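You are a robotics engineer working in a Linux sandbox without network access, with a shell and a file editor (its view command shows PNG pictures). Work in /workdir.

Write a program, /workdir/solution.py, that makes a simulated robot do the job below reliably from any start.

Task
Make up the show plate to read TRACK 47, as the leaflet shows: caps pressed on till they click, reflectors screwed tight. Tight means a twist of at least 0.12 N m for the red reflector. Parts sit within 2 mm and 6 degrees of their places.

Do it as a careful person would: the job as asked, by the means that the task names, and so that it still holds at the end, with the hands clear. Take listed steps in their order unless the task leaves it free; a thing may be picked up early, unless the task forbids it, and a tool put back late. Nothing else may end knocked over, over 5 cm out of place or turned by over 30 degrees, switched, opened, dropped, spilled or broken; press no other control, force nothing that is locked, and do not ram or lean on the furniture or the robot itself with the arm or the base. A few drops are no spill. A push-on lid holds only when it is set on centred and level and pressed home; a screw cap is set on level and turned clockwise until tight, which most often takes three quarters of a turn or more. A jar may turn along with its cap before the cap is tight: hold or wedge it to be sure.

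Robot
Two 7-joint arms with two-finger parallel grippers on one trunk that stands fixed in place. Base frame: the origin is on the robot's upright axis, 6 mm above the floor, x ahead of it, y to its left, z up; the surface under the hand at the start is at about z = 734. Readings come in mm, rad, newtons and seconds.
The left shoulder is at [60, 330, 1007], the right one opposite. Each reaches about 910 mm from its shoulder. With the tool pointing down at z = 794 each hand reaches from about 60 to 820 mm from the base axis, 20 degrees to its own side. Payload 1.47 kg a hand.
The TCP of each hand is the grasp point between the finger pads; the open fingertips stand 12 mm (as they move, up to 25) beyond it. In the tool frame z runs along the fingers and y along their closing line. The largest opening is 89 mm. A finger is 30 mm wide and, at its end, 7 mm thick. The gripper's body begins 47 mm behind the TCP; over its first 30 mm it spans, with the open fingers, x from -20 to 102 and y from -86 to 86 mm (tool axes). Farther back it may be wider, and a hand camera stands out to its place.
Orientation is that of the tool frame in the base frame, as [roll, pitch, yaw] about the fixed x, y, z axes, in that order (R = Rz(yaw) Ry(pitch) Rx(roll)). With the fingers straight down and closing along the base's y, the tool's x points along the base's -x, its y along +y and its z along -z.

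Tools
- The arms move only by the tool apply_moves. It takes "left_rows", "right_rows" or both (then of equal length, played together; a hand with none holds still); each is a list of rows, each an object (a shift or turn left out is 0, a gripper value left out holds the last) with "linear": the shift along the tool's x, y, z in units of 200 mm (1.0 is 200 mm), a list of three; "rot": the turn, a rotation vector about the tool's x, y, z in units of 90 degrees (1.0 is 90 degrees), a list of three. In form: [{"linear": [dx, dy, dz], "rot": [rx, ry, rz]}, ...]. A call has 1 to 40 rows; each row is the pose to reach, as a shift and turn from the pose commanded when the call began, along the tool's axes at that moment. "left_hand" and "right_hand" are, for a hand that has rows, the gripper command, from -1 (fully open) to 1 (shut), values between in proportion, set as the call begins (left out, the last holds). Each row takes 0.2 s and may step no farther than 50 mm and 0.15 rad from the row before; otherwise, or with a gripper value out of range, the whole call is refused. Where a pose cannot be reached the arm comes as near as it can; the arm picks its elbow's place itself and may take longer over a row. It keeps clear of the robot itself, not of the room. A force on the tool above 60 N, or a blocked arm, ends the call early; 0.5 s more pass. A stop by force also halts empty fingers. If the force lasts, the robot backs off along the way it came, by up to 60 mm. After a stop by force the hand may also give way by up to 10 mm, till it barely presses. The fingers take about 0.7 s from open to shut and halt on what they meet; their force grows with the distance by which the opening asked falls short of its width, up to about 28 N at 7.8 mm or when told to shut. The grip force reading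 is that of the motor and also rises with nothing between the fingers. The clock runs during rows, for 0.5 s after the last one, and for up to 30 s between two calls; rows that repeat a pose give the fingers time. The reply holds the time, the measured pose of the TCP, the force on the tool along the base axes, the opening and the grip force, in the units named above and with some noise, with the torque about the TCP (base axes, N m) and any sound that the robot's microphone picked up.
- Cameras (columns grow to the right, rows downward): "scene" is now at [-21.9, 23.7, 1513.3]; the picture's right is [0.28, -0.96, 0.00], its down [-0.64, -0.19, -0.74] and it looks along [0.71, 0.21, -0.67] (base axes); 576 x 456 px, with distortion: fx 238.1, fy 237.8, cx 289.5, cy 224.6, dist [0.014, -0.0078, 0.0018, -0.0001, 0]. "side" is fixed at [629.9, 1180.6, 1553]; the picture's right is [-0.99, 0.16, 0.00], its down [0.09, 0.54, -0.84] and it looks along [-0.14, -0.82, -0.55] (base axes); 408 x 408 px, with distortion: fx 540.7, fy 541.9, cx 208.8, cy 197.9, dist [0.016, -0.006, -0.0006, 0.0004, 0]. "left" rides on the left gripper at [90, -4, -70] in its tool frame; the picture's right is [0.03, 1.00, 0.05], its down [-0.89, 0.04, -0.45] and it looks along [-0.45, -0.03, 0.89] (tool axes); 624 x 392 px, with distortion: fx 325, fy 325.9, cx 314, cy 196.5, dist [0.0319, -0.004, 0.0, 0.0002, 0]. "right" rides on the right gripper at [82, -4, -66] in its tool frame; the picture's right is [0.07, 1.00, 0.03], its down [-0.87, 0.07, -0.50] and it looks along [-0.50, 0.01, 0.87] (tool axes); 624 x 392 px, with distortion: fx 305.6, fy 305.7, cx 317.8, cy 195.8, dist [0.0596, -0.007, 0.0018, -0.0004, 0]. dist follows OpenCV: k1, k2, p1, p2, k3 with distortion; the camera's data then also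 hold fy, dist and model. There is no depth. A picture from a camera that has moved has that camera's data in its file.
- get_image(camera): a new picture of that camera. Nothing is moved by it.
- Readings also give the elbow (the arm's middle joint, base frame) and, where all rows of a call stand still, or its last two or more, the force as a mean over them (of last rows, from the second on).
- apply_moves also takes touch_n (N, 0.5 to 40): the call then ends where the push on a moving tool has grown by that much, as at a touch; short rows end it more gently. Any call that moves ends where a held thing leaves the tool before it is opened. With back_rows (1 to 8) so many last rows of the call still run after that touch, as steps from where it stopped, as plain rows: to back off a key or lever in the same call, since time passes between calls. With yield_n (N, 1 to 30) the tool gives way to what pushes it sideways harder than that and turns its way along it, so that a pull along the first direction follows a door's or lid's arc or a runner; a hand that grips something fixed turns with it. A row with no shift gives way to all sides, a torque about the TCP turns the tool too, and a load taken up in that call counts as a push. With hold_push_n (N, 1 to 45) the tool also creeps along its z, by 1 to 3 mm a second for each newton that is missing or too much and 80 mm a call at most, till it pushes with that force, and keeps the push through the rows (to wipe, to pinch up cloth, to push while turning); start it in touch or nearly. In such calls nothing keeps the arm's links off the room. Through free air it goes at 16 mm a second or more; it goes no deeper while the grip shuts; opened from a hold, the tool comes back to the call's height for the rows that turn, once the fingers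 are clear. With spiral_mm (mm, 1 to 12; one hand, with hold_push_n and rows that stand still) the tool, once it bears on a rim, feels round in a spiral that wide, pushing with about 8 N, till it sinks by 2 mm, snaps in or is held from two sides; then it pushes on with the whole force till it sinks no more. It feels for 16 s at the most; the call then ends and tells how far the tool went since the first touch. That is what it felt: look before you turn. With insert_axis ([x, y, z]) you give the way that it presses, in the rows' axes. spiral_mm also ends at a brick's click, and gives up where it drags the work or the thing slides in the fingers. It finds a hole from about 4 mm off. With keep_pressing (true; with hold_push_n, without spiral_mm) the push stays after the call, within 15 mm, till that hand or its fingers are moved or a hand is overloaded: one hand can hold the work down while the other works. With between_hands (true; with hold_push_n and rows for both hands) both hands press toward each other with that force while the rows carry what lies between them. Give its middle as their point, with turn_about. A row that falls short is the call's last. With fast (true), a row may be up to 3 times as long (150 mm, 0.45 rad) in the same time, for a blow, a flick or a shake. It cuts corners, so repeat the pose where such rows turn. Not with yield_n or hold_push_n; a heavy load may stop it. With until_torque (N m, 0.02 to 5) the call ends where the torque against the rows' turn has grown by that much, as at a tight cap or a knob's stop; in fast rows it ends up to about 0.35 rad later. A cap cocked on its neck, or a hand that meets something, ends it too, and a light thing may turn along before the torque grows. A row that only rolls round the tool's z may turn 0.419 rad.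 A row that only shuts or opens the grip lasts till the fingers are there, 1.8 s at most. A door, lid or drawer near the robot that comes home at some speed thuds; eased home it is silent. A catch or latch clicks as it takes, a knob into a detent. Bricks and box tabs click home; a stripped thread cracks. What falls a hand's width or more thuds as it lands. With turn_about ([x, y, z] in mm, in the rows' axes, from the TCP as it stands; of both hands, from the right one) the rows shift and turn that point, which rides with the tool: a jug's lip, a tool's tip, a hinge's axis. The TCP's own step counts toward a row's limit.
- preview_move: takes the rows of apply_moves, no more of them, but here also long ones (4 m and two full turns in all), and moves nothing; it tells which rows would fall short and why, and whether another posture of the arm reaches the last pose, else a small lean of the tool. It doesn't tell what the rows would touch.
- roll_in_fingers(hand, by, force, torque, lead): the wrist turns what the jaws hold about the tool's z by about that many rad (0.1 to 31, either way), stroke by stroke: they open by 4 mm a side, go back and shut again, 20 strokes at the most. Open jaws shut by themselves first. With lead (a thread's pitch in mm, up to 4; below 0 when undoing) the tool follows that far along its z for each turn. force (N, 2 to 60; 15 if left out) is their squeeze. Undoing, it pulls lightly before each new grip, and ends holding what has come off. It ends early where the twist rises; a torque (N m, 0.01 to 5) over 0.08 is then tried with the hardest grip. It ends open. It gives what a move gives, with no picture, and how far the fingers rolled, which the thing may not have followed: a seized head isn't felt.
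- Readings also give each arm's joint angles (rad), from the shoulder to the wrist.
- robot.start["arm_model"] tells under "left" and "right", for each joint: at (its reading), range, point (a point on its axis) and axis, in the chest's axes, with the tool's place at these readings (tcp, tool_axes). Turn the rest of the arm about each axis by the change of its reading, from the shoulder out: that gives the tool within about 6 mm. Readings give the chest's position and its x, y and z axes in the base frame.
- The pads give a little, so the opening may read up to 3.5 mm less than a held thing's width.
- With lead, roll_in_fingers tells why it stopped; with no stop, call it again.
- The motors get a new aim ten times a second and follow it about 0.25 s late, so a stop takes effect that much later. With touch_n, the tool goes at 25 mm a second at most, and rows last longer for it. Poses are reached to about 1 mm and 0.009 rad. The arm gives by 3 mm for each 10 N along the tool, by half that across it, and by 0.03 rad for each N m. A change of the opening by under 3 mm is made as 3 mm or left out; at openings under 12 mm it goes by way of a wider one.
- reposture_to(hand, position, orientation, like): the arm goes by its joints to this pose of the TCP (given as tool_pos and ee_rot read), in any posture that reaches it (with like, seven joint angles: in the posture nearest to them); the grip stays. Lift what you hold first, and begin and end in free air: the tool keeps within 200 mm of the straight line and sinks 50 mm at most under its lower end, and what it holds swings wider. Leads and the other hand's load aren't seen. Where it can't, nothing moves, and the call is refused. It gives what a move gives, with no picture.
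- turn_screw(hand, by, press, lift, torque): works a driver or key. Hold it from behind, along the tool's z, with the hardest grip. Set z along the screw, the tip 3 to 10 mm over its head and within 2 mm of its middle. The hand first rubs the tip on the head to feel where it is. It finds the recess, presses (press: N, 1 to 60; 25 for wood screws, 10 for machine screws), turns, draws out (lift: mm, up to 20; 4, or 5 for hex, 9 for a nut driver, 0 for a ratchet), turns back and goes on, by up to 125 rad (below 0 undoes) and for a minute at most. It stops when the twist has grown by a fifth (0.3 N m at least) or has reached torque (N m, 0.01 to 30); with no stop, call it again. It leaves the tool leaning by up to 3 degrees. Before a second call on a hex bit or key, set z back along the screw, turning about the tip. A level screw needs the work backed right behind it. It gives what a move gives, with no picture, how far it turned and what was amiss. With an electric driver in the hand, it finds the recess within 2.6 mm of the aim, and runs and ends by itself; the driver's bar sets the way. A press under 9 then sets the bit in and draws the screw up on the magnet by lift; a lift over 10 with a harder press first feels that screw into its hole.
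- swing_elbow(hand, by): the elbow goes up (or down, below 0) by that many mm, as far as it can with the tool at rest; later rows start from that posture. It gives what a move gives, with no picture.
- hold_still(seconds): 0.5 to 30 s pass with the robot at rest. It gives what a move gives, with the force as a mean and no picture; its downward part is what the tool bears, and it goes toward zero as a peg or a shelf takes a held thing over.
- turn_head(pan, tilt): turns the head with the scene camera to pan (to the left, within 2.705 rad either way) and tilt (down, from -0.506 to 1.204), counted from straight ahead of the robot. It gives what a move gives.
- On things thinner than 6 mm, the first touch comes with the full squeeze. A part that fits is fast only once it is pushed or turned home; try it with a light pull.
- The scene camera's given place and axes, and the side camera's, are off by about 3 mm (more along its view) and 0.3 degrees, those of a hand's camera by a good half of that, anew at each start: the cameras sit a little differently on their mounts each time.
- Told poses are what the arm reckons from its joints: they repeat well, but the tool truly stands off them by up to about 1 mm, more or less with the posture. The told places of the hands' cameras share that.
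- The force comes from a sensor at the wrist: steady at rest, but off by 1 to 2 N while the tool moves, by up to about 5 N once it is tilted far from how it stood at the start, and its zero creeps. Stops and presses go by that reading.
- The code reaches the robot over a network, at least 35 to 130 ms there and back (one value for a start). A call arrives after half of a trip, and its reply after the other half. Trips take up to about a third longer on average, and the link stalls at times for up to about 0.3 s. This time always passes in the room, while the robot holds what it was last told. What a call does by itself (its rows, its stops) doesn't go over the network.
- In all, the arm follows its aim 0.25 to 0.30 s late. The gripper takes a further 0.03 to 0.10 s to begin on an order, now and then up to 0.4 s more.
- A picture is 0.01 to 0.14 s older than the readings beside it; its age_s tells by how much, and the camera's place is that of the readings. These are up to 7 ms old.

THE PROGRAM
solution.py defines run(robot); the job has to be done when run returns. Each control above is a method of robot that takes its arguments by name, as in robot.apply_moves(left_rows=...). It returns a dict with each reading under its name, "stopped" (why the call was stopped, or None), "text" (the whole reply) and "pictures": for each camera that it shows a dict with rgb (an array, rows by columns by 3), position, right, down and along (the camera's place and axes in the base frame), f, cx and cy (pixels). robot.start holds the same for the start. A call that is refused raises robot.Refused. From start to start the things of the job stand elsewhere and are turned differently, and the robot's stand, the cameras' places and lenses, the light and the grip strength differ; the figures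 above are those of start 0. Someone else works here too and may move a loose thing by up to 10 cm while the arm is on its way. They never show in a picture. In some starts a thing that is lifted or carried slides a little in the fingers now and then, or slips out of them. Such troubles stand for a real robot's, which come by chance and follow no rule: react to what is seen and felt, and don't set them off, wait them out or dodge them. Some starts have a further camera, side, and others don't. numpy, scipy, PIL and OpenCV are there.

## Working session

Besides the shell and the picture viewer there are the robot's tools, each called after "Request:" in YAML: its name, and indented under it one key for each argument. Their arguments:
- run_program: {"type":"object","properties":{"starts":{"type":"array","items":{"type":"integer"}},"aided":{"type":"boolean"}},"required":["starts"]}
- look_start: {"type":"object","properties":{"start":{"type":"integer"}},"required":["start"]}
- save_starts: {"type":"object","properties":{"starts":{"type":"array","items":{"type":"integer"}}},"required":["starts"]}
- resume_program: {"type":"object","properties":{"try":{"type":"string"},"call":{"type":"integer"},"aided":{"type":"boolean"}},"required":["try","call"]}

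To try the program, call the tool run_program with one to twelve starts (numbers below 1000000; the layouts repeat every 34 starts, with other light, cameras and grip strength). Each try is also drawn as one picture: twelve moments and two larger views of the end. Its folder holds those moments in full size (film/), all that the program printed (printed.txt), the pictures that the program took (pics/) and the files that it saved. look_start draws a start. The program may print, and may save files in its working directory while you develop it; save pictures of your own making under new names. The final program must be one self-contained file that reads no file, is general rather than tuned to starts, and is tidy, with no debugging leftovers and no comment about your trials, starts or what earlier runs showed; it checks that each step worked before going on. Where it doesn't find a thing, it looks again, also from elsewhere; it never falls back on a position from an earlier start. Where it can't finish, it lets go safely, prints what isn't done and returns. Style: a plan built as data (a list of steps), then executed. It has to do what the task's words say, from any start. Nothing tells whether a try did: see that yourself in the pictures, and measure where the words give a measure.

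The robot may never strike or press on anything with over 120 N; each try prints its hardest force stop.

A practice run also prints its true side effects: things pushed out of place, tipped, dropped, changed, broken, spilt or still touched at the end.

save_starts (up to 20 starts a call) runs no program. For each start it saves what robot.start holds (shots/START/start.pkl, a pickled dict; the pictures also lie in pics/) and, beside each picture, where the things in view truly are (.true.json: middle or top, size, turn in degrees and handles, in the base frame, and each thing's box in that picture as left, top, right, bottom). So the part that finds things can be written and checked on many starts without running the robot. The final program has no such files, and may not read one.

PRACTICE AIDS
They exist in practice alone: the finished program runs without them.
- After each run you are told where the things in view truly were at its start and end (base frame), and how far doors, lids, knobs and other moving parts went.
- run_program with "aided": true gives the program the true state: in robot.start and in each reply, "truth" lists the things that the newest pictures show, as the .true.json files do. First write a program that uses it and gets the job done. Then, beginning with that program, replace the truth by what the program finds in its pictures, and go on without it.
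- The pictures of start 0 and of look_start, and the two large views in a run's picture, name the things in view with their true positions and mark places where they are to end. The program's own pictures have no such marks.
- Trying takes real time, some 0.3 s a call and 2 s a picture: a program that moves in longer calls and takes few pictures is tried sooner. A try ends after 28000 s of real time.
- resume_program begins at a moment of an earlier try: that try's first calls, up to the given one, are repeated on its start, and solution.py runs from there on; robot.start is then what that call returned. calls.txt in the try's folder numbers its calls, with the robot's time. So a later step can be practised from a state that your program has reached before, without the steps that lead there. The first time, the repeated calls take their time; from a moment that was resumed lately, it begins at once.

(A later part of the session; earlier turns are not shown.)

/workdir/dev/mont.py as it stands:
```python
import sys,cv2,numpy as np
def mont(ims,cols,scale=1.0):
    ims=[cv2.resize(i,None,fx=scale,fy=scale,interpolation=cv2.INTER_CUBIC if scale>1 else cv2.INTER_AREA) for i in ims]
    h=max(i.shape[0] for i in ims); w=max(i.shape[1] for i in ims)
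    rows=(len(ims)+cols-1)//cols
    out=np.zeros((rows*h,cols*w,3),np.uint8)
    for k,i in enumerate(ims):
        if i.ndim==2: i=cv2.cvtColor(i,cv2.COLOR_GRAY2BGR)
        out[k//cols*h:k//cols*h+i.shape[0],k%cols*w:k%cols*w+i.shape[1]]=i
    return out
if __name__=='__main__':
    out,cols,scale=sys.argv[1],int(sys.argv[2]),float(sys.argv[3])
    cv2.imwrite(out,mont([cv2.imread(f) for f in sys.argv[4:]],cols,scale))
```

```bash
cd /workdir && ls -la src dev runs | head -80 && cat dev/build.sh
```

```text
dev:
total 11088
drwxr-xr-x 2 agent agent    4096 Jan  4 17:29 .
drwxr-xr-x 9 agent agent    4096 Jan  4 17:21 ..
-rwxr-xr-x 1 agent agent     339 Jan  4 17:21 build.sh
-rw-r--r-- 1 agent agent    1172 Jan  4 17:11 c1.py
-rw-r--r-- 1 agent agent     686 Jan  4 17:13 c2.py
-rw-r--r-- 1 agent agent    3944 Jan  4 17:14 c3.py
-rw-r--r-- 1 agent agent     920 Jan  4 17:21 c4.py
-rw-r--r-- 1 agent agent    1902 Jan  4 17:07 cam.py
-rw-r--r-- 1 agent agent    4441 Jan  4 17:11 ef.py
-rw-r--r-- 1 agent agent     769 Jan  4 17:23 env.py
-rw-r--r-- 1 agent agent    3500 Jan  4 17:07 lib0.py
-rw-r--r-- 1 agent agent 3134660 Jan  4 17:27 m1.png
-rw-r--r-- 1 agent agent  917698 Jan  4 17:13 m2.png
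-rw-r--r-- 1 agent agent 3355042 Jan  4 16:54 m3.png
-rw-r--r-- 1 agent agent 2084503 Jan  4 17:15 m_left.png
-rw-r--r-- 1 agent agent 1775437 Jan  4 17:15 m_right.png
-rw-r--r-- 1 agent agent     812 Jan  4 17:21 main_survey.py
-rw-r--r-- 1 agent agent     671 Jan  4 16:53 mont.py
-rw-r--r-- 1 agent agent     632 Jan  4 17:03 s2.py
-rw-r--r-- 1 agent agent     768 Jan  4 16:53 summ.py
-rw-r--r-- 1 agent agent     411 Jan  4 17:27 t1.py
-rw-r--r-- 1 agent agent    1318 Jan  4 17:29 t2.py

runs:
total 64
drwxr-xr-x 16 agent agent 4096 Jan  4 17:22 .
drwxr-xr-x  9 agent agent 4096 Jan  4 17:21 ..
drwxr-xr-x  3 agent agent 4096 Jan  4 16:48 002_start1
drwxr-xr-x  4 agent agent 4096 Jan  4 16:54 004_start1
drwxr-xr-x  4 agent agent 4096 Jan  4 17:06 007_start1
drwxr-xr-x  4 agent agent 4096 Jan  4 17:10 008_start1
drwxr-xr-x  4 agent agent 4096 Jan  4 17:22 009_start0
drwxr-xr-x  4 agent agent 4096 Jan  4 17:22 009_start1
drwxr-xr-x  4 agent agent 4096 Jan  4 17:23 009_start10
drwxr-xr-x  4 agent agent 4096 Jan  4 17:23 009_start17
drwxr-xr-x  4 agent agent 4096 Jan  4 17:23 009_start24
drwxr-xr-x  4 agent agent 4096 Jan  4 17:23 009_start28
drwxr-xr-x  4 agent agent 4096 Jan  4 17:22 009_start33
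drwxr-xr-x  4 agent agent 4096 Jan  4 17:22 009_start4
drwxr-xr-x  4 agent agent 4096 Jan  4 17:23 009_start6
drwxr-xr-x  4 agent agent 4096 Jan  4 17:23 009_start8

src:
total 48
drwxr-xr-x 2 agent agent 4096 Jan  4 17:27 .
drwxr-xr-x 9 agent agent 4096 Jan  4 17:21 ..
-rw-r--r-- 1 agent agent 1673 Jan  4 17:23 10_geometry.py
-rw-r--r-- 1 agent agent 3043 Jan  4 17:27 20_camera.py
-rw-r--r-- 1 agent agent 6411 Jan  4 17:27 30_kit.py
-rw-r--r-- 1 agent agent 4914 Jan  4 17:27 35_fit.py
-rw-r--r-- 1 agent agent 7795 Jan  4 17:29 40_search.py
-rw-r--r-- 1 agent agent 5509 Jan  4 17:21 50_arm.py
#!/bin/bash
# build.sh [main file]: solution.py from the sources, with another run() appended if given
cd /workdir
python3 - "$@" <<'P'
import glob,sys
open('solution.py','w').write('\n\n\n'.join(open(f).read().strip('\n') for f in sorted(glob.glob('src/*.py'))+sys.argv[1:])+'\n')
P
python3 -m py_compile solution.py && wc -l solution.py
```

```bash
cd /workdir && cat src/10_geometry.py src/20_camera.py src/30_kit.py
```

```text
"""Makes up the TRACK 47 show plate: seven tiles, two clamp rails, four push caps, two reflectors.

Lengths are in mm, angles in rad, forces in N. Poses are 4 x 4 matrices in the base frame.
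The kit's measures are nominal ones; the kit's scale and all places are measured at run time.
"""
import math
from collections import namedtuple

import cv2
import numpy as np
from scipy.spatial import cKDTree
from scipy.spatial.transform import Rotation

DEG = math.pi / 180
UP = np.array([0.0, 0.0, 1.0])


# ---------------------------------------------------------------- geometry

def wrap(angle, period=2 * math.pi):
    return (angle + period / 2) % period - period / 2


def norm(v):
    return float(np.linalg.norm(v))


def spin(vector):
    return cv2.Rodrigues(np.array(vector, float))[0]


def spin_of(matrix):
    return Rotation.from_matrix(matrix).as_rotvec()


def pose(place=(0, 0, 0), axes=None):
    result = np.eye(4)
    result[:3, 3] = place
    if axes is not None:
        result[:3, :3] = axes
    return result


def flat(place, yaw=0.0):
    """The pose of a level thing."""
    return pose(place, spin(UP * yaw))


def inverse(frame):
    return pose(-frame[:3, :3].T @ frame[:3, 3], frame[:3, :3].T)


def carry(frame, points):
    return np.asarray(points, float) @ frame[:3, :3].T + frame[:3, 3]


def shifted(frame, by):
    return pose(frame[:3, 3] + by, frame[:3, :3])


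def yaw_of(frame):
    return math.atan2(frame[1, 0] - frame[0, 1], frame[0, 0] + frame[1, 1])


def tilt_of(frame):
    return math.acos(min(1.0, max(-1.0, frame[2, 2])))


def apart(a, b):
    """The level distance between two poses."""
    return norm(a[:2, 3] - b[:2, 3])
# ---------------------------------------------------------------- pictures

def fingertip(opening):
    """How far the fingertips stand beyond the TCP."""
    return float(np.interp(opening, [0, 15, 31, 42, 56, 71, 89],
                           [24.1, 24.8, 24.4, 23.4, 21.4, 18.1, 12.0]))


class View:
    """One picture of a hand camera, with that camera's model."""

    def __init__(self, picture, mount, opening, offset):
        self.rgb = cv2.GaussianBlur(np.asarray(picture["rgb"], np.float32), (0, 0), 0.7)
        self.grey = self.rgb.mean(2)
        self.lens = np.array([[picture["f"], 0, picture["cx"]],
                              [0, picture.get("fy", picture["f"]), picture["cy"]], [0, 0, 1]], float)
        self.dist = np.array(picture.get("dist", np.zeros(5)), float)
        axes = np.array([picture["right"], picture["down"], picture["along"]], float).T
        self.told = pose(picture["position"], Rotation.from_matrix(axes).as_matrix())
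        self.tool = self.told @ inverse(mount)
        self.opening = opening
        self.correct(offset)
        self.open = self.without_fingers()

    def correct(self, offset):
        """Sets the camera's shift and turn from where it is told to be, in its own axes."""
        self.frame = self.told @ pose(offset[:3], spin(offset[3:]))
        self.eye = self.frame[:3, 3]

    def tinted(self, mix):
        return cv2.transform(self.rgb, np.array([mix]))

    def without_fingers(self):
        mask = np.zeros(self.grey.shape, np.uint8)
        mask[3:-3, 3:-3] = 1
        profile = [(0, -0.5), (8, -0.5), (13, 14), (0, 70), (28, 70)]
        for side in (1, -1):
            corners = [(x, side * (self.opening / 2 + out), fingertip(self.opening) - back)
                       for x in (-16, 16) for out, back in profile]
            pixels = np.round(self.project(carry(self.tool, corners))).astype(np.int32)
            cv2.fillConvexPoly(mask, cv2.convexHull(pixels), 0)
        return cv2.erode(mask, np.ones((5, 5), np.uint8))

    def project(self, points):
        local = (points - self.eye) @ self.frame[:3, :3]
        depth = np.maximum(local[..., 2], 1e-3)
        x, y = np.clip(local[..., 0] / depth, -1.4, 1.4), np.clip(local[..., 1] / depth, -1.1, 1.1)
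        k1, k2, p1, p2, k3 = self.dist
        r = x * x + y * y
        gain = 1 + r * (k1 + r * (k2 + r * k3))
        bent = np.stack([x * gain + 2 * p1 * x * y + p2 * (r + 2 * x * x),
                         y * gain + 2 * p2 * x * y + p1 * (r + 2 * y * y)], -1)
        return bent * self.lens.diagonal()[:2] + self.lens[:2, 2]

    def read(self, image, points, how=cv2.INTER_LINEAR):
        """The image's values where the points (a list or a grid of them) appear."""
        pixels = self.project(np.asarray(points, float)).astype(np.float32)
        if pixels.ndim == 2:
            return cv2.remap(image, pixels[None], None, how)[0]
        return cv2.remap(image, pixels, None, how)

    def shows(self, points):
        return self.read(self.open, points, cv2.INTER_NEAREST) > 0
# ---------------------------------------------------------------- the kit
# A part's frame sits under its middle; the plate's lies on the table, with x the way it reads.
# An edge table has a row per point: place, direction, contrast (+1: brighter to the right of
# the direction), when it shows, and the radius of the rod whose outline it is.

ALWAYS, FACING, AVERTED = 0, 1, -1

POCKETS = dict(zip("TRACK47", (-89.85, -61.55, -33.25, -4.95, 23.35, 61.55, 89.85)))
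POCKET_HALF = (13.55, 25.5)
PLATE_HALF, JIG_HALF = (135.6, 41.2), (158.0, 54.0)
FLOOR, LEDGE, BOSS = 6.1, 9.7, 14.8
PIN_X, PIN_Y, PIN_TOP = 78.15, 31.6, 28.2
STUD_X, STUD_TOP = 120.1, 19.6

STROKE = 2.1
FONT = {
    "T": [[(0, 1), (1, 1)], [(0.5, 1), (0.5, 0)]],
    "R": [[(0, 0), (0, 1), (0.72, 1), (1, 0.86), (1, 0.64), (0.72, 0.5), (0, 0.5)], [(0.55, 0.5), (1, 0)]],
    "A": [[(0, 0), (0.42, 1), (0.58, 1), (1, 0)], [(0.14, 0.28), (0.86, 0.28)]],
    "C": [[(1, 0.85), (0.72, 1), (0.28, 1), (0, 0.85), (0, 0.15), (0.28, 0), (0.72, 0), (1, 0.15)]],
    "K": [[(0, 0), (0, 1)], [(1, 1), (0, 0.42)], [(0.32, 0.6), (1, 0)]],
    "4": [[(0.78, 0), (0.78, 1), (0, 0.3), (1, 0.3)]],
    "7": [[(0, 1), (1, 1), (0.35, 0)]],
    "P": [[(0, 0), (0, 1), (0.72, 1), (1, 0.86), (1, 0.58), (0.72, 0.44), (0, 0.44)]],
    "1": [[(0.2, 0.8), (0.62, 1), (0.62, 0)]],
}


def straight(a, b, contrast, count, when=ALWAYS, radius=0.0, trim=1.5):
    a, b = np.array(a, float), np.array(b, float)
    way = (b - a) / norm(b - a)
    return np.array([[*(a + way * s), *way, contrast, when, radius]
                     for s in np.linspace(trim, norm(b - a) - trim, count)])


def circle(middle, radius, contrast, count, when=ALWAYS):
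    x, y, z = middle
    return np.array([[x + radius * math.cos(a), y + radius * math.sin(a), z,
                      -math.sin(a), math.cos(a), 0, contrast, when, 0]
                     for a in np.arange(count) * 2 * math.pi / count])


def rod(x, y, low, high, radius, contrast, count):
    return np.vstack([straight((x, y, a), (x, y, b), contrast, count, radius=radius, trim=0.5)
                      for a, b in ((low, high), (high, low))])


def wall(a, b, low, high, count, skyline=0):
    """A dark upright face to the right of a-b; from behind, only its skyline may show."""
    edges = [straight((*a, high), (*b, high), -1, count, FACING),
             straight((*a, low), (*b, low), 1, count, FACING)]
    if skyline:
        edges.append(straight((*a, high), (*b, high), skyline, count, AVERTED))
    return np.vstack(edges)


def with_opposite(*edges):
    edges = np.vstack(edges)
    return np.vstack([edges, edges * [-1, -1, 1, -1, -1, 1, 1, 1, 1]])


def oblong(x, y, z, contrast, counts, when=ALWAYS):
    return with_opposite(straight((-x, -y, z), (x, -y, z), contrast, counts[0], when),
                         straight((x, -y, z), (x, y, z), contrast, counts[1], when))


def strokes(sign):
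    return [tuple((np.array(end) - 0.5) * (14.75, 30.45) for end in ends)
            for line in FONT[sign] for ends in zip(line, line[1:])]


def stroke_distance(sign, points):
    return np.min([np.linalg.norm(
        points - a - np.clip((points - a) @ (b - a) / ((b - a) @ (b - a)), 0, 1)[..., None] * (b - a), axis=-1)
        for a, b in strokes(sign)], axis=0)


def tile_edges(sign):
    edges = []
    for z, when in ((9.4, FACING), (10.2, AVERTED)):
        for a, b in strokes(sign) + [ends[::-1] for ends in strokes(sign)]:
            aside = (b - a)[::-1] * (1, -1) * STROKE / norm(b - a)
            edges.append(straight((*(a + aside), z), (*(b + aside), z), 1, 1 + int(norm(b - a)), when, trim=0.5))
            edges.append(circle((*b, z), STROKE, 1, 8, when))
    edges = np.vstack(edges)
    outside = stroke_distance(sign, edges[:, :2] + edges[:, 4:2:-1] * (1, -1)) > STROKE + 0.95
    return np.vstack([np.unique(edges[outside], axis=0), oblong(12.65, 21.3, 9.2, -1, (12, 24))])


def plate_edges():
    (x, y), (half, side) = PLATE_HALF, POCKET_HALF
    end = POCKETS["7"] + half
    edges = [wall((-end, side), (end, side), FLOOR, LEDGE, 30),
             straight((-116, -43.4, 9.2), (116, -43.4, 9.2), 1, 20),
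             straight((137.1, -28, 9.2), (137.1, 28, 9.2), 1, 10),
             circle((STUD_X, 0, BOSS), 7.8, -1, 20, FACING), circle((STUD_X, 0, LEDGE), 7.8, 1, 20, FACING),
             circle((STUD_X, 0, BOSS), 2.9, -1, 16, FACING), circle((STUD_X, 0, STUD_TOP), 2, -1, 16, AVERTED),
             rod(STUD_X, 0, BOSS, STUD_TOP - 1.2, 2.9, -1, 5)]
    for pin in (PIN_Y, -PIN_Y):
        edges += [circle((PIN_X, pin, PIN_TOP), 2, -1, 12, AVERTED), rod(PIN_X, pin, 21, 27, 2.45, -1, 5)]
    for a, b in ((-x, -118), (118, x)):
        edges += [straight((a, -y, LEDGE), (b, -y, LEDGE), 1, 12, AVERTED),
                  straight((a, -y, LEDGE), (b, -y, LEDGE), -1, 6, FACING),
                  straight((a, -42.6, 3.4), (b, -42.6, 3.4), 1, 12, FACING)]
    for a, b in ((-y, -32), (32, y)):
        edges += [straight((x, a, LEDGE), (x, b, LEDGE), 1, 8, AVERTED),
                  straight((x, a, LEDGE), (x, b, LEDGE), -1, 4, FACING),
                  straight((136.45, a, 3.4), (136.45, b, 3.4), 1, 8, FACING)]
    pockets = [wall((middle + way * half, way * 22), (middle + way * half, -way * 22), FLOOR, LEDGE, 10)
               for middle in POCKETS.values() for way in (1, -1)]
    return np.vstack([with_opposite(*edges)] + pockets)


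# half: half the width and length; tint: the colour mix that shows the edges; period: the turn
# after which it looks the same (0: any).
Shape = namedtuple("Shape", "name kind half height edges tint period")
GREY, BLUE, RED = (1 / 3, 1 / 3, 1 / 3), (-0.6, -0.2, 1.0), (1.0, -0.6, -0.4)

PLATE = Shape("plate", "plate", JIG_HALF, LEDGE, plate_edges(), GREY, 2 * math.pi)
TILES = {sign: Shape(f"tile {sign}", "tile", (12.65, 24.4), 10.2, tile_edges(sign), GREY, 2 * math.pi)
         for sign in FONT}
RAIL = Shape("rail", "rail", (103.4, 9.1), 11.1, np.vstack([
    oblong(103.4, 9.1, 11.1, -1, (60, 10)), oblong(103.4, 9.1, 0, -1, (30, 8), FACING),
    with_opposite(circle((PIN_X, 0, 11.1), 3.2, 1, 24))]), BLUE, math.pi)
CAP = Shape("cap", "cap", (7.1, 7.1), 12.2, np.vstack([
    circle((0, 0, 0), 7.1, 1, 60, FACING), circle((0, 0, 11.2), 6.9, 1, 60, AVERTED),
    rod(0, 0, 0, 11, 7.1, 1, 5)]), GREY, 0.0)
REFLECTOR = Shape("reflector", "reflector", (12.2, 12.2), 17.4, circle((0, 0, 15.4), 10.6, -1, 60), RED, 0.0)
```

```bash
cd /workdir && cat src/35_fit.py src/40_search.py
```

```text
# ---------------------------------------------------------------- fitting shapes to pictures

Box = namedtuple("Box", "frame low high")
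Fit = namedtuple("Fit", "pose scale offset share count")


def box_of(shape, frame, scale, margin=0.0):
    x, y = np.multiply(shape.half, scale) + margin
    return Box(frame, np.array([-x, -y, 0.0]), np.array([x, y, shape.height * scale + margin]))


def hidden(box, eye, points):
    """Which points the box hides from the eye."""
    start = carry(inverse(box.frame), eye)
    way = carry(inverse(box.frame), points) - start + 1e-9
    near, far = (box.low - start) / way, (box.high - start) / way
    enter, leave = np.minimum(near, far).max(1), np.maximum(near, far).min(1)
    return (enter < leave) & (enter < 1)


def edges_in_view(view, edges, frame, scale, covers):
    """The points, directions and contrasts of an edge table that the view should show."""
    sight = carry(inverse(frame), view.eye) / scale - edges[:, :3]
    aside = np.cross(edges[:, 3:6], sight)
    aside /= np.linalg.norm(aside, axis=1)[:, None] + 1e-9
    points = edges[:, :3] + aside * edges[:, 8:9]
    places = carry(frame, points * scale)
    keep = (edges[:, 7] * aside[:, 2] <= 0) & view.shows(places)
    for box in covers:
        keep &= ~hidden(box, view.eye, places)
    return points[keep], edges[keep, 3:6], edges[keep, 6]


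def find_edges(image, pixels, ahead, contrast, radius):
    """Looks across each expected edge for the nearest strong step of its contrast."""
    ahead = ahead / (np.linalg.norm(ahead, axis=1)[:, None] + 1e-9)
    across = ahead[:, ::-1] * (-1, 1)
    offsets = np.arange(-radius - 1, radius + 1.01, 0.5)
    profile = sum(cv2.remap(image, np.float32(pixels[:, None] + offsets[:, None] * across[:, None]
                                              + k * ahead[:, None]), None, cv2.INTER_CUBIC,
                            borderMode=cv2.BORDER_REPLICATE) for k in (-1, 0, 1)) / 3
    slope = (profile[:, 2:] - profile[:, :-2]) * contrast[:, None]
    before, here, after = slope[:, :-2], slope[:, 1:-1], slope[:, 2:]
    merit = np.where((here >= before) & (here > after), here * np.exp(-0.5 * (offsets[2:-2] / radius) ** 2), 0)
    best = np.arange(len(pixels)), merit.argmax(1)
    fine = 0.25 * (before[best] - after[best]) / np.minimum(before[best] - 2 * here[best] + after[best], -1e-6)
    return pixels + (offsets[2:-2][best[1]] + fine)[:, None] * across, across, merit[best] > 1.8


def fit(views, shape, guess, scale, shift, turn, radii, covers=(), stretch=0.0, calibrate=False):
    """Moves a shape from the guess till its edges lie on those in the views.

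    shift, turn and stretch tell how far off the guess may be, in the shape's own axes. With
    calibrate, the offset of the camera that took the views is found too. The result's share is
    that of the expected edge points which were found in their place.
    """
    camera = [1.5, 1.5, 2.5, 0.003, 0.003, 0.003] if calibrate else [0] * 6
    spread = np.r_[np.broadcast_to(shift, 3), np.broadcast_to(turn, 3), stretch, camera]
    free = np.eye(13)[spread > 0] * spread
    state = np.zeros(len(free))

    def unpack(values):
        values = values @ free
        if calibrate:
            for view in views:
                view.correct(values[7:])
        return guess @ pose(values[:3], spin(values[3:6])), scale + values[6], values[7:]

    def misses(values):
        frame, size, _ = unpack(values)
        return np.concatenate([((view.project(carry(frame, points * size)) - seen) * across).sum(1)
                               for view, points, seen, across in matches])

    for radius in radii:
        frame, size, _ = unpack(state)
        matches, count = [], 0
        for view in views:
            points, ways, contrast = edges_in_view(view, shape.edges, frame, size, covers)
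            if len(points):
                pixels = view.project(carry(frame, points * size))
                ahead = view.project(carry(frame, points * size + 0.1 * ways)) - pixels
                seen, across, found = find_edges(view.tinted(shape.tint), pixels, ahead, contrast, radius)
                matches.append((view, points[found], seen[found], across[found]))
                count += len(points)
        if sum(len(match[1]) for match in matches) < 8:
            return Fit(*unpack(0 * state), 0.0, count)
        miss = misses(state)
        slopes = np.array([(misses(state + nudge) - miss) / 1e-3 for nudge in 1e-3 * np.eye(len(state))]).T
        step = np.zeros(len(state))
        for slack in (0.8, 0.6, 0.4, 0.3, 0.25, 0.25, 0.25):
            weighted = slopes.T / (1 + ((miss + slopes @ step) / (radius * slack)) ** 2)
            step = np.linalg.solve(weighted @ slopes + np.eye(len(state)), -weighted @ miss - state)
        state = state + step
    share = np.sum(np.abs(misses(state)) < 0.8) / count
    return Fit(*unpack(state), float(share), count)
# ---------------------------------------------------------------- finding things

def level_grid(frame, half, pitch):
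    """Points of the frame's x-y plane, as a picture with x to the right and y upward."""
    xs, ys = (np.arange(-round(h / pitch), round(h / pitch) + 1) * pitch for h in half)
    x, y = np.meshgrid(xs, ys[::-1])
    return carry(frame, np.stack([x, y, 0 * x], -1))


def disc(radius):
    return cv2.getStructuringElement(cv2.MORPH_ELLIPSE, (2 * radius + 1,) * 2)


def bare_table(view, table):
    """The mask of the wide, even area under the camera: the table where nothing is on it."""
    shade = np.log(view.rgb + 25)
    detail = cv2.GaussianBlur(shade, (0, 0), 0.9) - cv2.GaussianBlur(shade, (0, 0), 4)
    slope = np.sqrt(sum(cv2.Sobel(detail, cv2.CV_32F, *order) ** 2 for order in ((1, 0), (0, 1))).mean(2)) / 8
    grain = np.median(slope)
    _, pieces = cv2.connectedComponents(np.uint8(slope > max(0.004, 2.3 * grain)))
    lines = np.isin(pieces, pieces[slope > max(0.012, 4.5 * grain)])
    even = cv2.erode(np.uint8(~lines) & view.open, disc(2))
    _, areas = cv2.connectedComponents(even, connectivity=4)
    under = view.read(np.float32(areas), level_grid(flat((*view.eye[:2], table)), (130, 130), 5), cv2.INTER_NEAREST)
    counts = np.bincount(under.astype(int).ravel(), minlength=2)
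    counts[0] = 0
    return cv2.dilate(np.uint8(np.isin(areas, np.nonzero(counts > 0.3 * counts.max())[0])), disc(5)) & view.open


def find_plate(views, height):
    """The plate's fit in a set of views, given the table's height to about 25 mm; else None."""
    def blend(points, images):
        seen = [view.shows(points) for view in views]
        total = sum(view.read(image, points) * mask for view, image, mask in zip(views, images, seen))
        return np.float32(total / np.maximum(sum(seen), 1))

    shades = [np.log((view.grey + 15) / (np.median(view.grey) + 15)) for view in views]
    middle = np.mean([view.eye for view in views], axis=0)
    grid = level_grid(flat((*middle[:2], height + LEDGE)), (480, 480), 3)
    picture, best = blend(grid, shades), (0, None)
    for degrees in range(0, 180, 3):
        turn = cv2.getRotationMatrix2D((160, 160), -degrees, 1)
        turned = cv2.warpAffine(picture, turn, picture.shape)
        patches = cv2.blur(turned, (15, 3)), cv2.blur(turned, (3, 15))
        steps = [np.roll(patches[0], (20 * side, along), (0, 1)) - np.roll(patches[0], (10 * side, along), (0, 1))
                 for side in (1, -1) for along in (-34, 0, 34)]
        steps += [np.roll(patches[1], 54 * side, 1) - np.roll(patches[1], 39 * side, 1) for side in (1, -1)]
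        merit = np.min(steps, axis=0) + np.mean(steps, axis=0) - 2 * cv2.blur(turned, (89, 27))
        merit[np.min(steps, axis=0) < 0.1] = 0
        _, top, _, at = cv2.minMaxLoc(merit)
        if top > best[0]:
            column, row = np.clip(np.round(cv2.invertAffineTransform(turn) @ (*at, 1)).astype(int), 0, 320)
            best = top, flat(grid[row, column], degrees * DEG - math.pi)
    if best[1] is None:
        return None
    details = [shade - cv2.GaussianBlur(shade, (0, 0), 4) for shade in shades]
    face = max((shifted(best[1], UP * rise) for rise in range(-28, 29, 2)),
               key=lambda frame: blend(level_grid(frame, (175, 70), 2), details).var())
    found = fit(views, PLATE, shifted(face, -UP * LEDGE), 0.985, (6, 6, 3), (0, 0, 0.05),
                (10, 7, 5, 3, 2, 1.5), stretch=0.03)
    found = max((fit(views, PLATE, found.pose @ flat((0, 0, 0), turn), found.scale, 2, (0, 0, 0.02), (2, 1.5),
                     stretch=0.01) for turn in (0, math.pi)), key=lambda result: result.share)
    return found if found.share > 0.15 else None


def blobs(mask, long_side, short_side):
    """The middle (column, row) and direction of each blob whose sides lie in the given ranges."""
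    for outline in cv2.findContours(np.uint8(mask), cv2.RETR_LIST, cv2.CHAIN_APPROX_SIMPLE)[0]:
        middle, sides, degrees = cv2.minAreaRect(outline)
        if (cv2.contourArea(outline, True) < 0 and long_side[0] < max(sides) + 1 < long_side[1]
                and short_side[0] < min(sides) + 1 < short_side[1]):
            yield middle, -(degrees + 90 * (sides[1] > sides[0])) * DEG


GLYPHS = {sign: np.float32(np.clip(stroke_distance(sign, level_grid(np.eye(4), (11, 19), 1)[..., :2])
                                   - STROKE, -1, 1)) for sign in FONT}


def read_glyph(picture, middle):
    """The sign near a place of a level picture: its likeness, name, middle and direction."""
    turns = [cv2.getRotationMatrix2D(middle, -degrees, 1) + [[0, 0, 17 - middle[0]], [0, 0, 25 - middle[1]]]
             for degrees in range(0, 360, 5)]
    strip = np.vstack([cv2.warpAffine(picture, turn, (35, 51)) for turn in turns])
    best = (0, None, None, None)
    for sign, glyph in GLYPHS.items():
        likeness = cv2.matchTemplate(strip, glyph, cv2.TM_CCOEFF_NORMED)
        likeness[np.arange(len(likeness)) % 51 > 12] = 0
        _, top, _, (column, row) = cv2.minMaxLoc(likeness)
        if top > best[0]:
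            back = cv2.invertAffineTransform(turns[row // 51])
            best = top, sign, back @ (column + 11, row % 51 + 19, 1), row // 51 * 5 * DEG
    return best


Sighting = namedtuple("Sighting", "shape pose merit")


def spot(view, table, scale, middle, reach):
    """The parts that the view shows lying at the table's height, within reach of the middle."""
    frame = flat((*middle[:2], table + 10 * scale))
    grid = level_grid(frame, (reach, reach), scale)
    seen = view.shows(grid)
    bare = view.read(bare_table(view, table), grid, cv2.INTER_NEAREST) > 0
    if not bare.any():
        return []
    colours = np.log(view.read(view.rgb, grid) + 15)
    colours -= np.median(colours[bare], axis=0)
    colours[~seen] = 0
    shade = colours.mean(2)
    guesses = []
    for at, _ in blobs(cv2.morphologyEx(shade, cv2.MORPH_BLACKHAT, disc(5)) > 0.4, (24, 46), (5, 30)):
        likeness, sign, at, yaw = read_glyph(np.exp(shade), at)
        if likeness > 0.72:
            guesses.append((TILES[sign], at, yaw, 9.7, likeness))
    for at, yaw in blobs(colours[..., 2] - colours[..., 0] > 0.42, (190, 228), (14, 38)):
        guesses.append((RAIL, at, yaw, 5.5, 1))
    for at, _ in blobs(colours[..., 0] - colours[..., 1] > 0.5, (17, 27), (13, 27)):
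        guesses.append((REFLECTOR, at, 0, 15.4, 1))
    dark = np.uint8(cv2.morphologyEx(shade, cv2.MORPH_BLACKHAT, np.ones((25, 25), np.uint8)) > 0.38)
    for at, _ in blobs(cv2.morphologyEx(dark, cv2.MORPH_OPEN, disc(4)), (12, 32), (11, 20)):
        guesses.append((CAP, at, 0, 5.6, 1))
    sightings = []
    for shape, at, yaw, height, merit in guesses:
        sight = grid[0, 0] + scale * np.array([at[0], -at[1], 0]) - view.eye
        place = view.eye + sight * (table + height * scale - view.eye[2]) / sight[2]
        grain = view.lens[0, 0] / norm(sight)
        found = fit([view], shape, flat((*place[:2], table), yaw), scale, (2, 2, 0.1),
                    (0, 0, 0.06 * bool(shape.period)), (max(2.5, 2.5 * grain), 2, 1.5))
        if found.share > 0.5:
            sightings.append(Sighting(shape, found.pose, merit * found.share * grain))
    return sightings


def gather(sightings):
    """Merges the sightings of several views: each thing's best one, and how many views saw it."""
    groups = []
    for sighting in sorted(sightings, key=lambda item: -item.merit):
        group = next((group for group in groups if apart(group[0].pose, sighting.pose) < 7), None)
        if group is None:
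            groups.append([sighting])
        else:
            group.append(sighting)
    return [(max(group, key=lambda one: sum(other.merit for other in group if other.shape is one.shape)), len(group))
            for group in groups]
```

```bash
cd /workdir && cat src/50_arm.py dev/env.py dev/t2.py dev/main_survey.py dev/summ.py
```

```text
# ---------------------------------------------------------------- the arms

UPPER_ARM, UPPER_BEND = 297.7, 10.16 * DEG
FOREARM, FOREARM_BEND = 351.2, 12.75 * DEG
WRIST_ASIDE, WRIST_BEHIND = 76.0, 247.0
WIDEST = 88.8


class Trouble(Exception):
    """Something didn't go as planned."""


def tool_axes(yaw, pitch=0.0, roll=0.0):
    """Fingers down and the camera looking towards yaw; pitch swings the fingertips that way."""
    return spin(UP * yaw) @ spin((0, -pitch, 0)) @ spin((roll, 0, 0)) @ np.diag([-1.0, 1.0, -1.0])


def between(start, goal, pace, turn_pace=0.12):
    """Evenly spaced poses on the straight way, without the start."""
    shift = goal[:3, 3] - start[:3, 3]
    turn = spin_of(goal[:3, :3] @ start[:3, :3].T)
    count = max(1, math.ceil(max(norm(shift) / pace, norm(turn) / turn_pace)))
    return [pose(start[:3, 3] + shift * k / count, spin(turn * k / count) @ start[:3, :3])
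            for k in range(1, count + 1)]


class Arm:
    """One arm with its gripper and camera."""

    def __init__(self, robot, side):
        self.robot, self.side = robot, side
        self.sign = 1 if side == "right" else -1
        self.reply = robot.start
        self.aim = self.tool
        self.shoulder = np.add(robot.start["chest position"], robot.start["arm_model"][side]["point"][0])
        self.camera_offset = np.zeros(6)
        picture = robot.start["pictures"].get(side) or robot.get_image(camera=side)["pictures"][side]
        self.mount = inverse(self.tool) @ View(picture, np.eye(4), WIDEST, self.camera_offset).told

    def reading(self, name):
        return np.array(self.reply[f"{self.side}_{name}"], float)

    @property
    def tool(self):
        return pose(self.reading("tool_pos"), Rotation.from_euler("xyz", self.reading("ee_rot")).as_matrix())

    @property
    def opening(self):
        return float(self.reading("grip_width"))

    def look(self):
        picture = self.robot.get_image(camera=self.side)["pictures"][self.side]
        return View(picture, self.mount, self.opening, self.camera_offset)

    def bearing(self, place):
        return math.atan2(place[1] - self.shoulder[1], place[0] - self.shoulder[0])

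    def joints_for(self, tool, stretch=642.0, last_joint=2.9):
        """The joint angles for a tool pose with the elbow upright, or None if out of reach."""
        along = tool[:3, 2]
        hub = tool[:3, 3] - WRIST_BEHIND * along - self.shoulder
        forearm = np.array([hub[0], hub[1], 0.0])
        for _ in range(3):
            aside = forearm - along * (forearm @ along)
            aside /= norm(aside) + 1e-9
            wrist = hub - WRIST_ASIDE * aside
            span, out = norm(wrist), norm(wrist[:2])
            if not 170 < span < stretch:
                return None
            upper = math.atan2(out, wrist[2]) - math.acos(
                (UPPER_ARM ** 2 + span ** 2 - FOREARM ** 2) / (2 * UPPER_ARM * span))
            lower = FOREARM_BEND + math.atan2(out - UPPER_ARM * math.sin(upper),
                                              wrist[2] - UPPER_ARM * math.cos(upper))
            ahead = np.array([wrist[0], wrist[1], 0.0]) / out
            forearm = ahead * math.sin(lower) + UP * math.cos(lower)
        under = ahead * math.cos(lower) - UP * math.sin(lower)
        twist = math.atan2(along[1] * ahead[0] - along[0] * ahead[1], along @ under)
        bend = math.acos(np.clip(forearm @ along, -1, 1))
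        last = math.atan2(-aside @ tool[:3, 1], aside @ tool[:3, 0])
        if abs(last) > last_joint or abs(twist) > 1.3 or bend < 0.2:
            return None
        return np.array([self.sign * math.atan2(wrist[1], wrist[0]), upper - UPPER_BEND, 0.0,
                         lower - upper + UPPER_BEND, self.sign * twist, bend, self.sign * last])

    def reposture(self, goal):
        """Goes to a pose in free air by the joints, ending with the elbow upright."""
        joints = self.joints_for(goal)
        like = {} if joints is None else {"like": joints.tolist()}
        self.reply = self.robot.reposture_to(
            hand=self.side, position=goal[:3, 3].tolist(),
            orientation=Rotation.from_matrix(goal[:3, :3]).as_euler("xyz").tolist(), **like)
        self.aim = goal

    def follow(self, poses, opening=None, **options):
        """Plays the poses as rows; tells why the robot stopped early, if it did."""
        if opening is not None:
            options[f"{self.side}_hand"] = float(np.clip(1 - 2 * opening / WIDEST, -1, 1))
        for first in range(0, len(poses), 40):
            batch = poses[first:first + 40]
            steps = [inverse(self.aim) @ goal for goal in batch]
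            options[f"{self.side}_rows"] = [
                {"linear": (step[:3, 3] / 200).tolist(), "rot": (spin_of(step[:3, :3]) / (90 * DEG)).tolist()}
                for step in steps]
            self.reply = self.robot.apply_moves(**options)
            self.aim = batch[-1]
            if self.reply["stopped"] or "hold_push_n" in options:
                self.resume()
                break
        return self.reply["stopped"]

    def resume(self):
        """Takes up the commanded pose from the readings, after the robot has changed it itself."""
        tool = self.tool
        turned = norm(spin_of(tool[:3, :3].T @ self.aim[:3, :3])) > 0.02
        self.aim = pose(tool[:3, 3], (tool if turned else self.aim)[:3, :3])

    def move(self, goal, pace=40.0, rest=1, **options):
        return self.follow(between(self.aim, goal, pace) + [goal] * rest, **options)
import glob,pickle,sys,time,os,json
sys.path.insert(0,'/workdir/dev'); os.chdir('/workdir')
for f in sorted(glob.glob('/workdir/src/*.py')): exec(compile(open(f).read(),f,'exec'))
from mont import mont
from summ import truth
np.set_printoptions(precision=2,suppress=True,linewidth=170)
def table_of(s): return np.mean([t['foot_top_z'][0] for k,t in truth(s).items() if 'plate' not in k[0]])
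def mosaic(V,z,res=1.0):
    X,Y=np.meshgrid(np.arange(1100,200,-res),np.arange(750,-750,-res),indexing='ij'); P=np.stack([X,Y,np.full_like(X,z,dtype=float)],-1)
    out=np.zeros(P.shape,np.uint8); best=np.full(X.shape,1e9)
    for v in V:
        d=np.linalg.norm(P-v.eye-[40,0,0],axis=-1); m=v.shows(P)&(d<best); out[m]=v.read(v.rgb,P)[m][:,::-1]; best[m]=d[m]
    return out
from env import *
for f in sorted(glob.glob(sys.argv[1])):
    s=int(f.split('start')[1].split('/')[0])
    V=[View(p,m,o,np.zeros(6)) for h,p,m,o in pickle.load(open(f,'rb'))]
    z=table_of(s%34); T=truth(s%34); t=time.time(); P=find_plate(V,742); t1=time.time()-t
    rl=[t['size'][0] for k,t in T.items() if 'rail' in k[0]][0]
    print(s,P.pose[:3,3],round(z,1),round(yaw_of(P.pose)/DEG,1),round(P.scale*206.8,1),rl,round(P.share,2),round(t1,1),end=' ')
    t=time.time(); S=gather([x for v in V for x in spot(v,P.pose[2,3],P.scale,v.eye,360)]); print(round(time.time()-t,1))
    used=set(); o=[]
    for k,t in T.items():
        if 'pot' in k[0] or 'plate' in k[0]: continue
        d=[norm(x.pose[:2,3]-k[1][:2]) for x,n in S]; i=int(np.argmin(d)); x,n=S[i]
        nm={'four':'4','seven':'7','one':'1'}.get(k[0].split()[1],k[0].split()[1].upper())
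        ok=d[i]<5 and (x.shape.name=='tile '+nm if 'tile' in k[0] else x.shape.name in k[0]) and (not x.shape.period or abs(wrap(yaw_of(x.pose)-t['yaw']*DEG,x.shape.period))<.06)
        if ok: used.add(i); o.append(n)
        else: print('   MISS',k,round(d[i]),x.shape.name,n)
    print('   n',o,'extra',[(x.shape.name,*map(int,x.pose[:2,3]),n,round(float(x.merit),2)) for i,(x,n) in enumerate(S) if i not in used and not (x.shape.name[-1] in 'P1' and n>2)])
import pickle
def run(robot):
    arms=[Arm(robot,s) for s in ('left','right')]
    park={a.side:pose((330,-a.sign*400,1020),tool_axes(-a.sign*0.7)) for a in arms}
    for a in arms: a.reposture(park[a.side])
    log=[]
    for a in arms:
        for x,y in ((390,400),(540,400),(680,400),(680,240),(670,80),(540,80),(540,240),(390,240),(390,80)):
            p=(x,-a.sign*y,1010); yaw=-a.sign*max(0,0.35-a.sign*a.bearing(p))
            a.move(pose(p,tool_axes(yaw,-0.17)),rest=2)
            pic=robot.get_image(camera=a.side)['pictures'][a.side]
            log.append((a.side,pic,a.mount,a.opening))
            e=inverse(a.aim)@a.tool
            if norm(e[:3,3])>1.5: print(p,np.round(e[:3,3],1),np.round(spin_of(e[:3,:3]),3))
        a.reposture(park[a.side])
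    pickle.dump(log,open('survey.pkl','wb'))
import json,glob,pickle
def truth(s):
    T={}
    for f in glob.glob(f'shots/{s}/pics/*.true.json'):
        d=json.load(open(f))
        for k in d:
            if k not in('time_s','things'): print('extra',k,d[k])
        for t in d['things']:
            T[(t['name'],tuple(t.get('centre',t.get('top',[]))))]=t
    return T
if __name__=='__main__':
  names={}
  for s in range(34):
    T=truth(s)
    for k,t in T.items(): names.setdefault(k[0],[]).append((s,t))
  for n,l in names.items():
    import numpy as np
    c=np.array([t['centre'] for s,t in l]); sz=np.array([t['size'] for s,t in l])
    print(n,len(l),c.min(0),c.max(0),sz.min(0),sz.max(0),set(t['tilt'] for s,t in l), set(k for s,t in l for k in t))
  for s,t in names['show plate back']: print(s,t)
```

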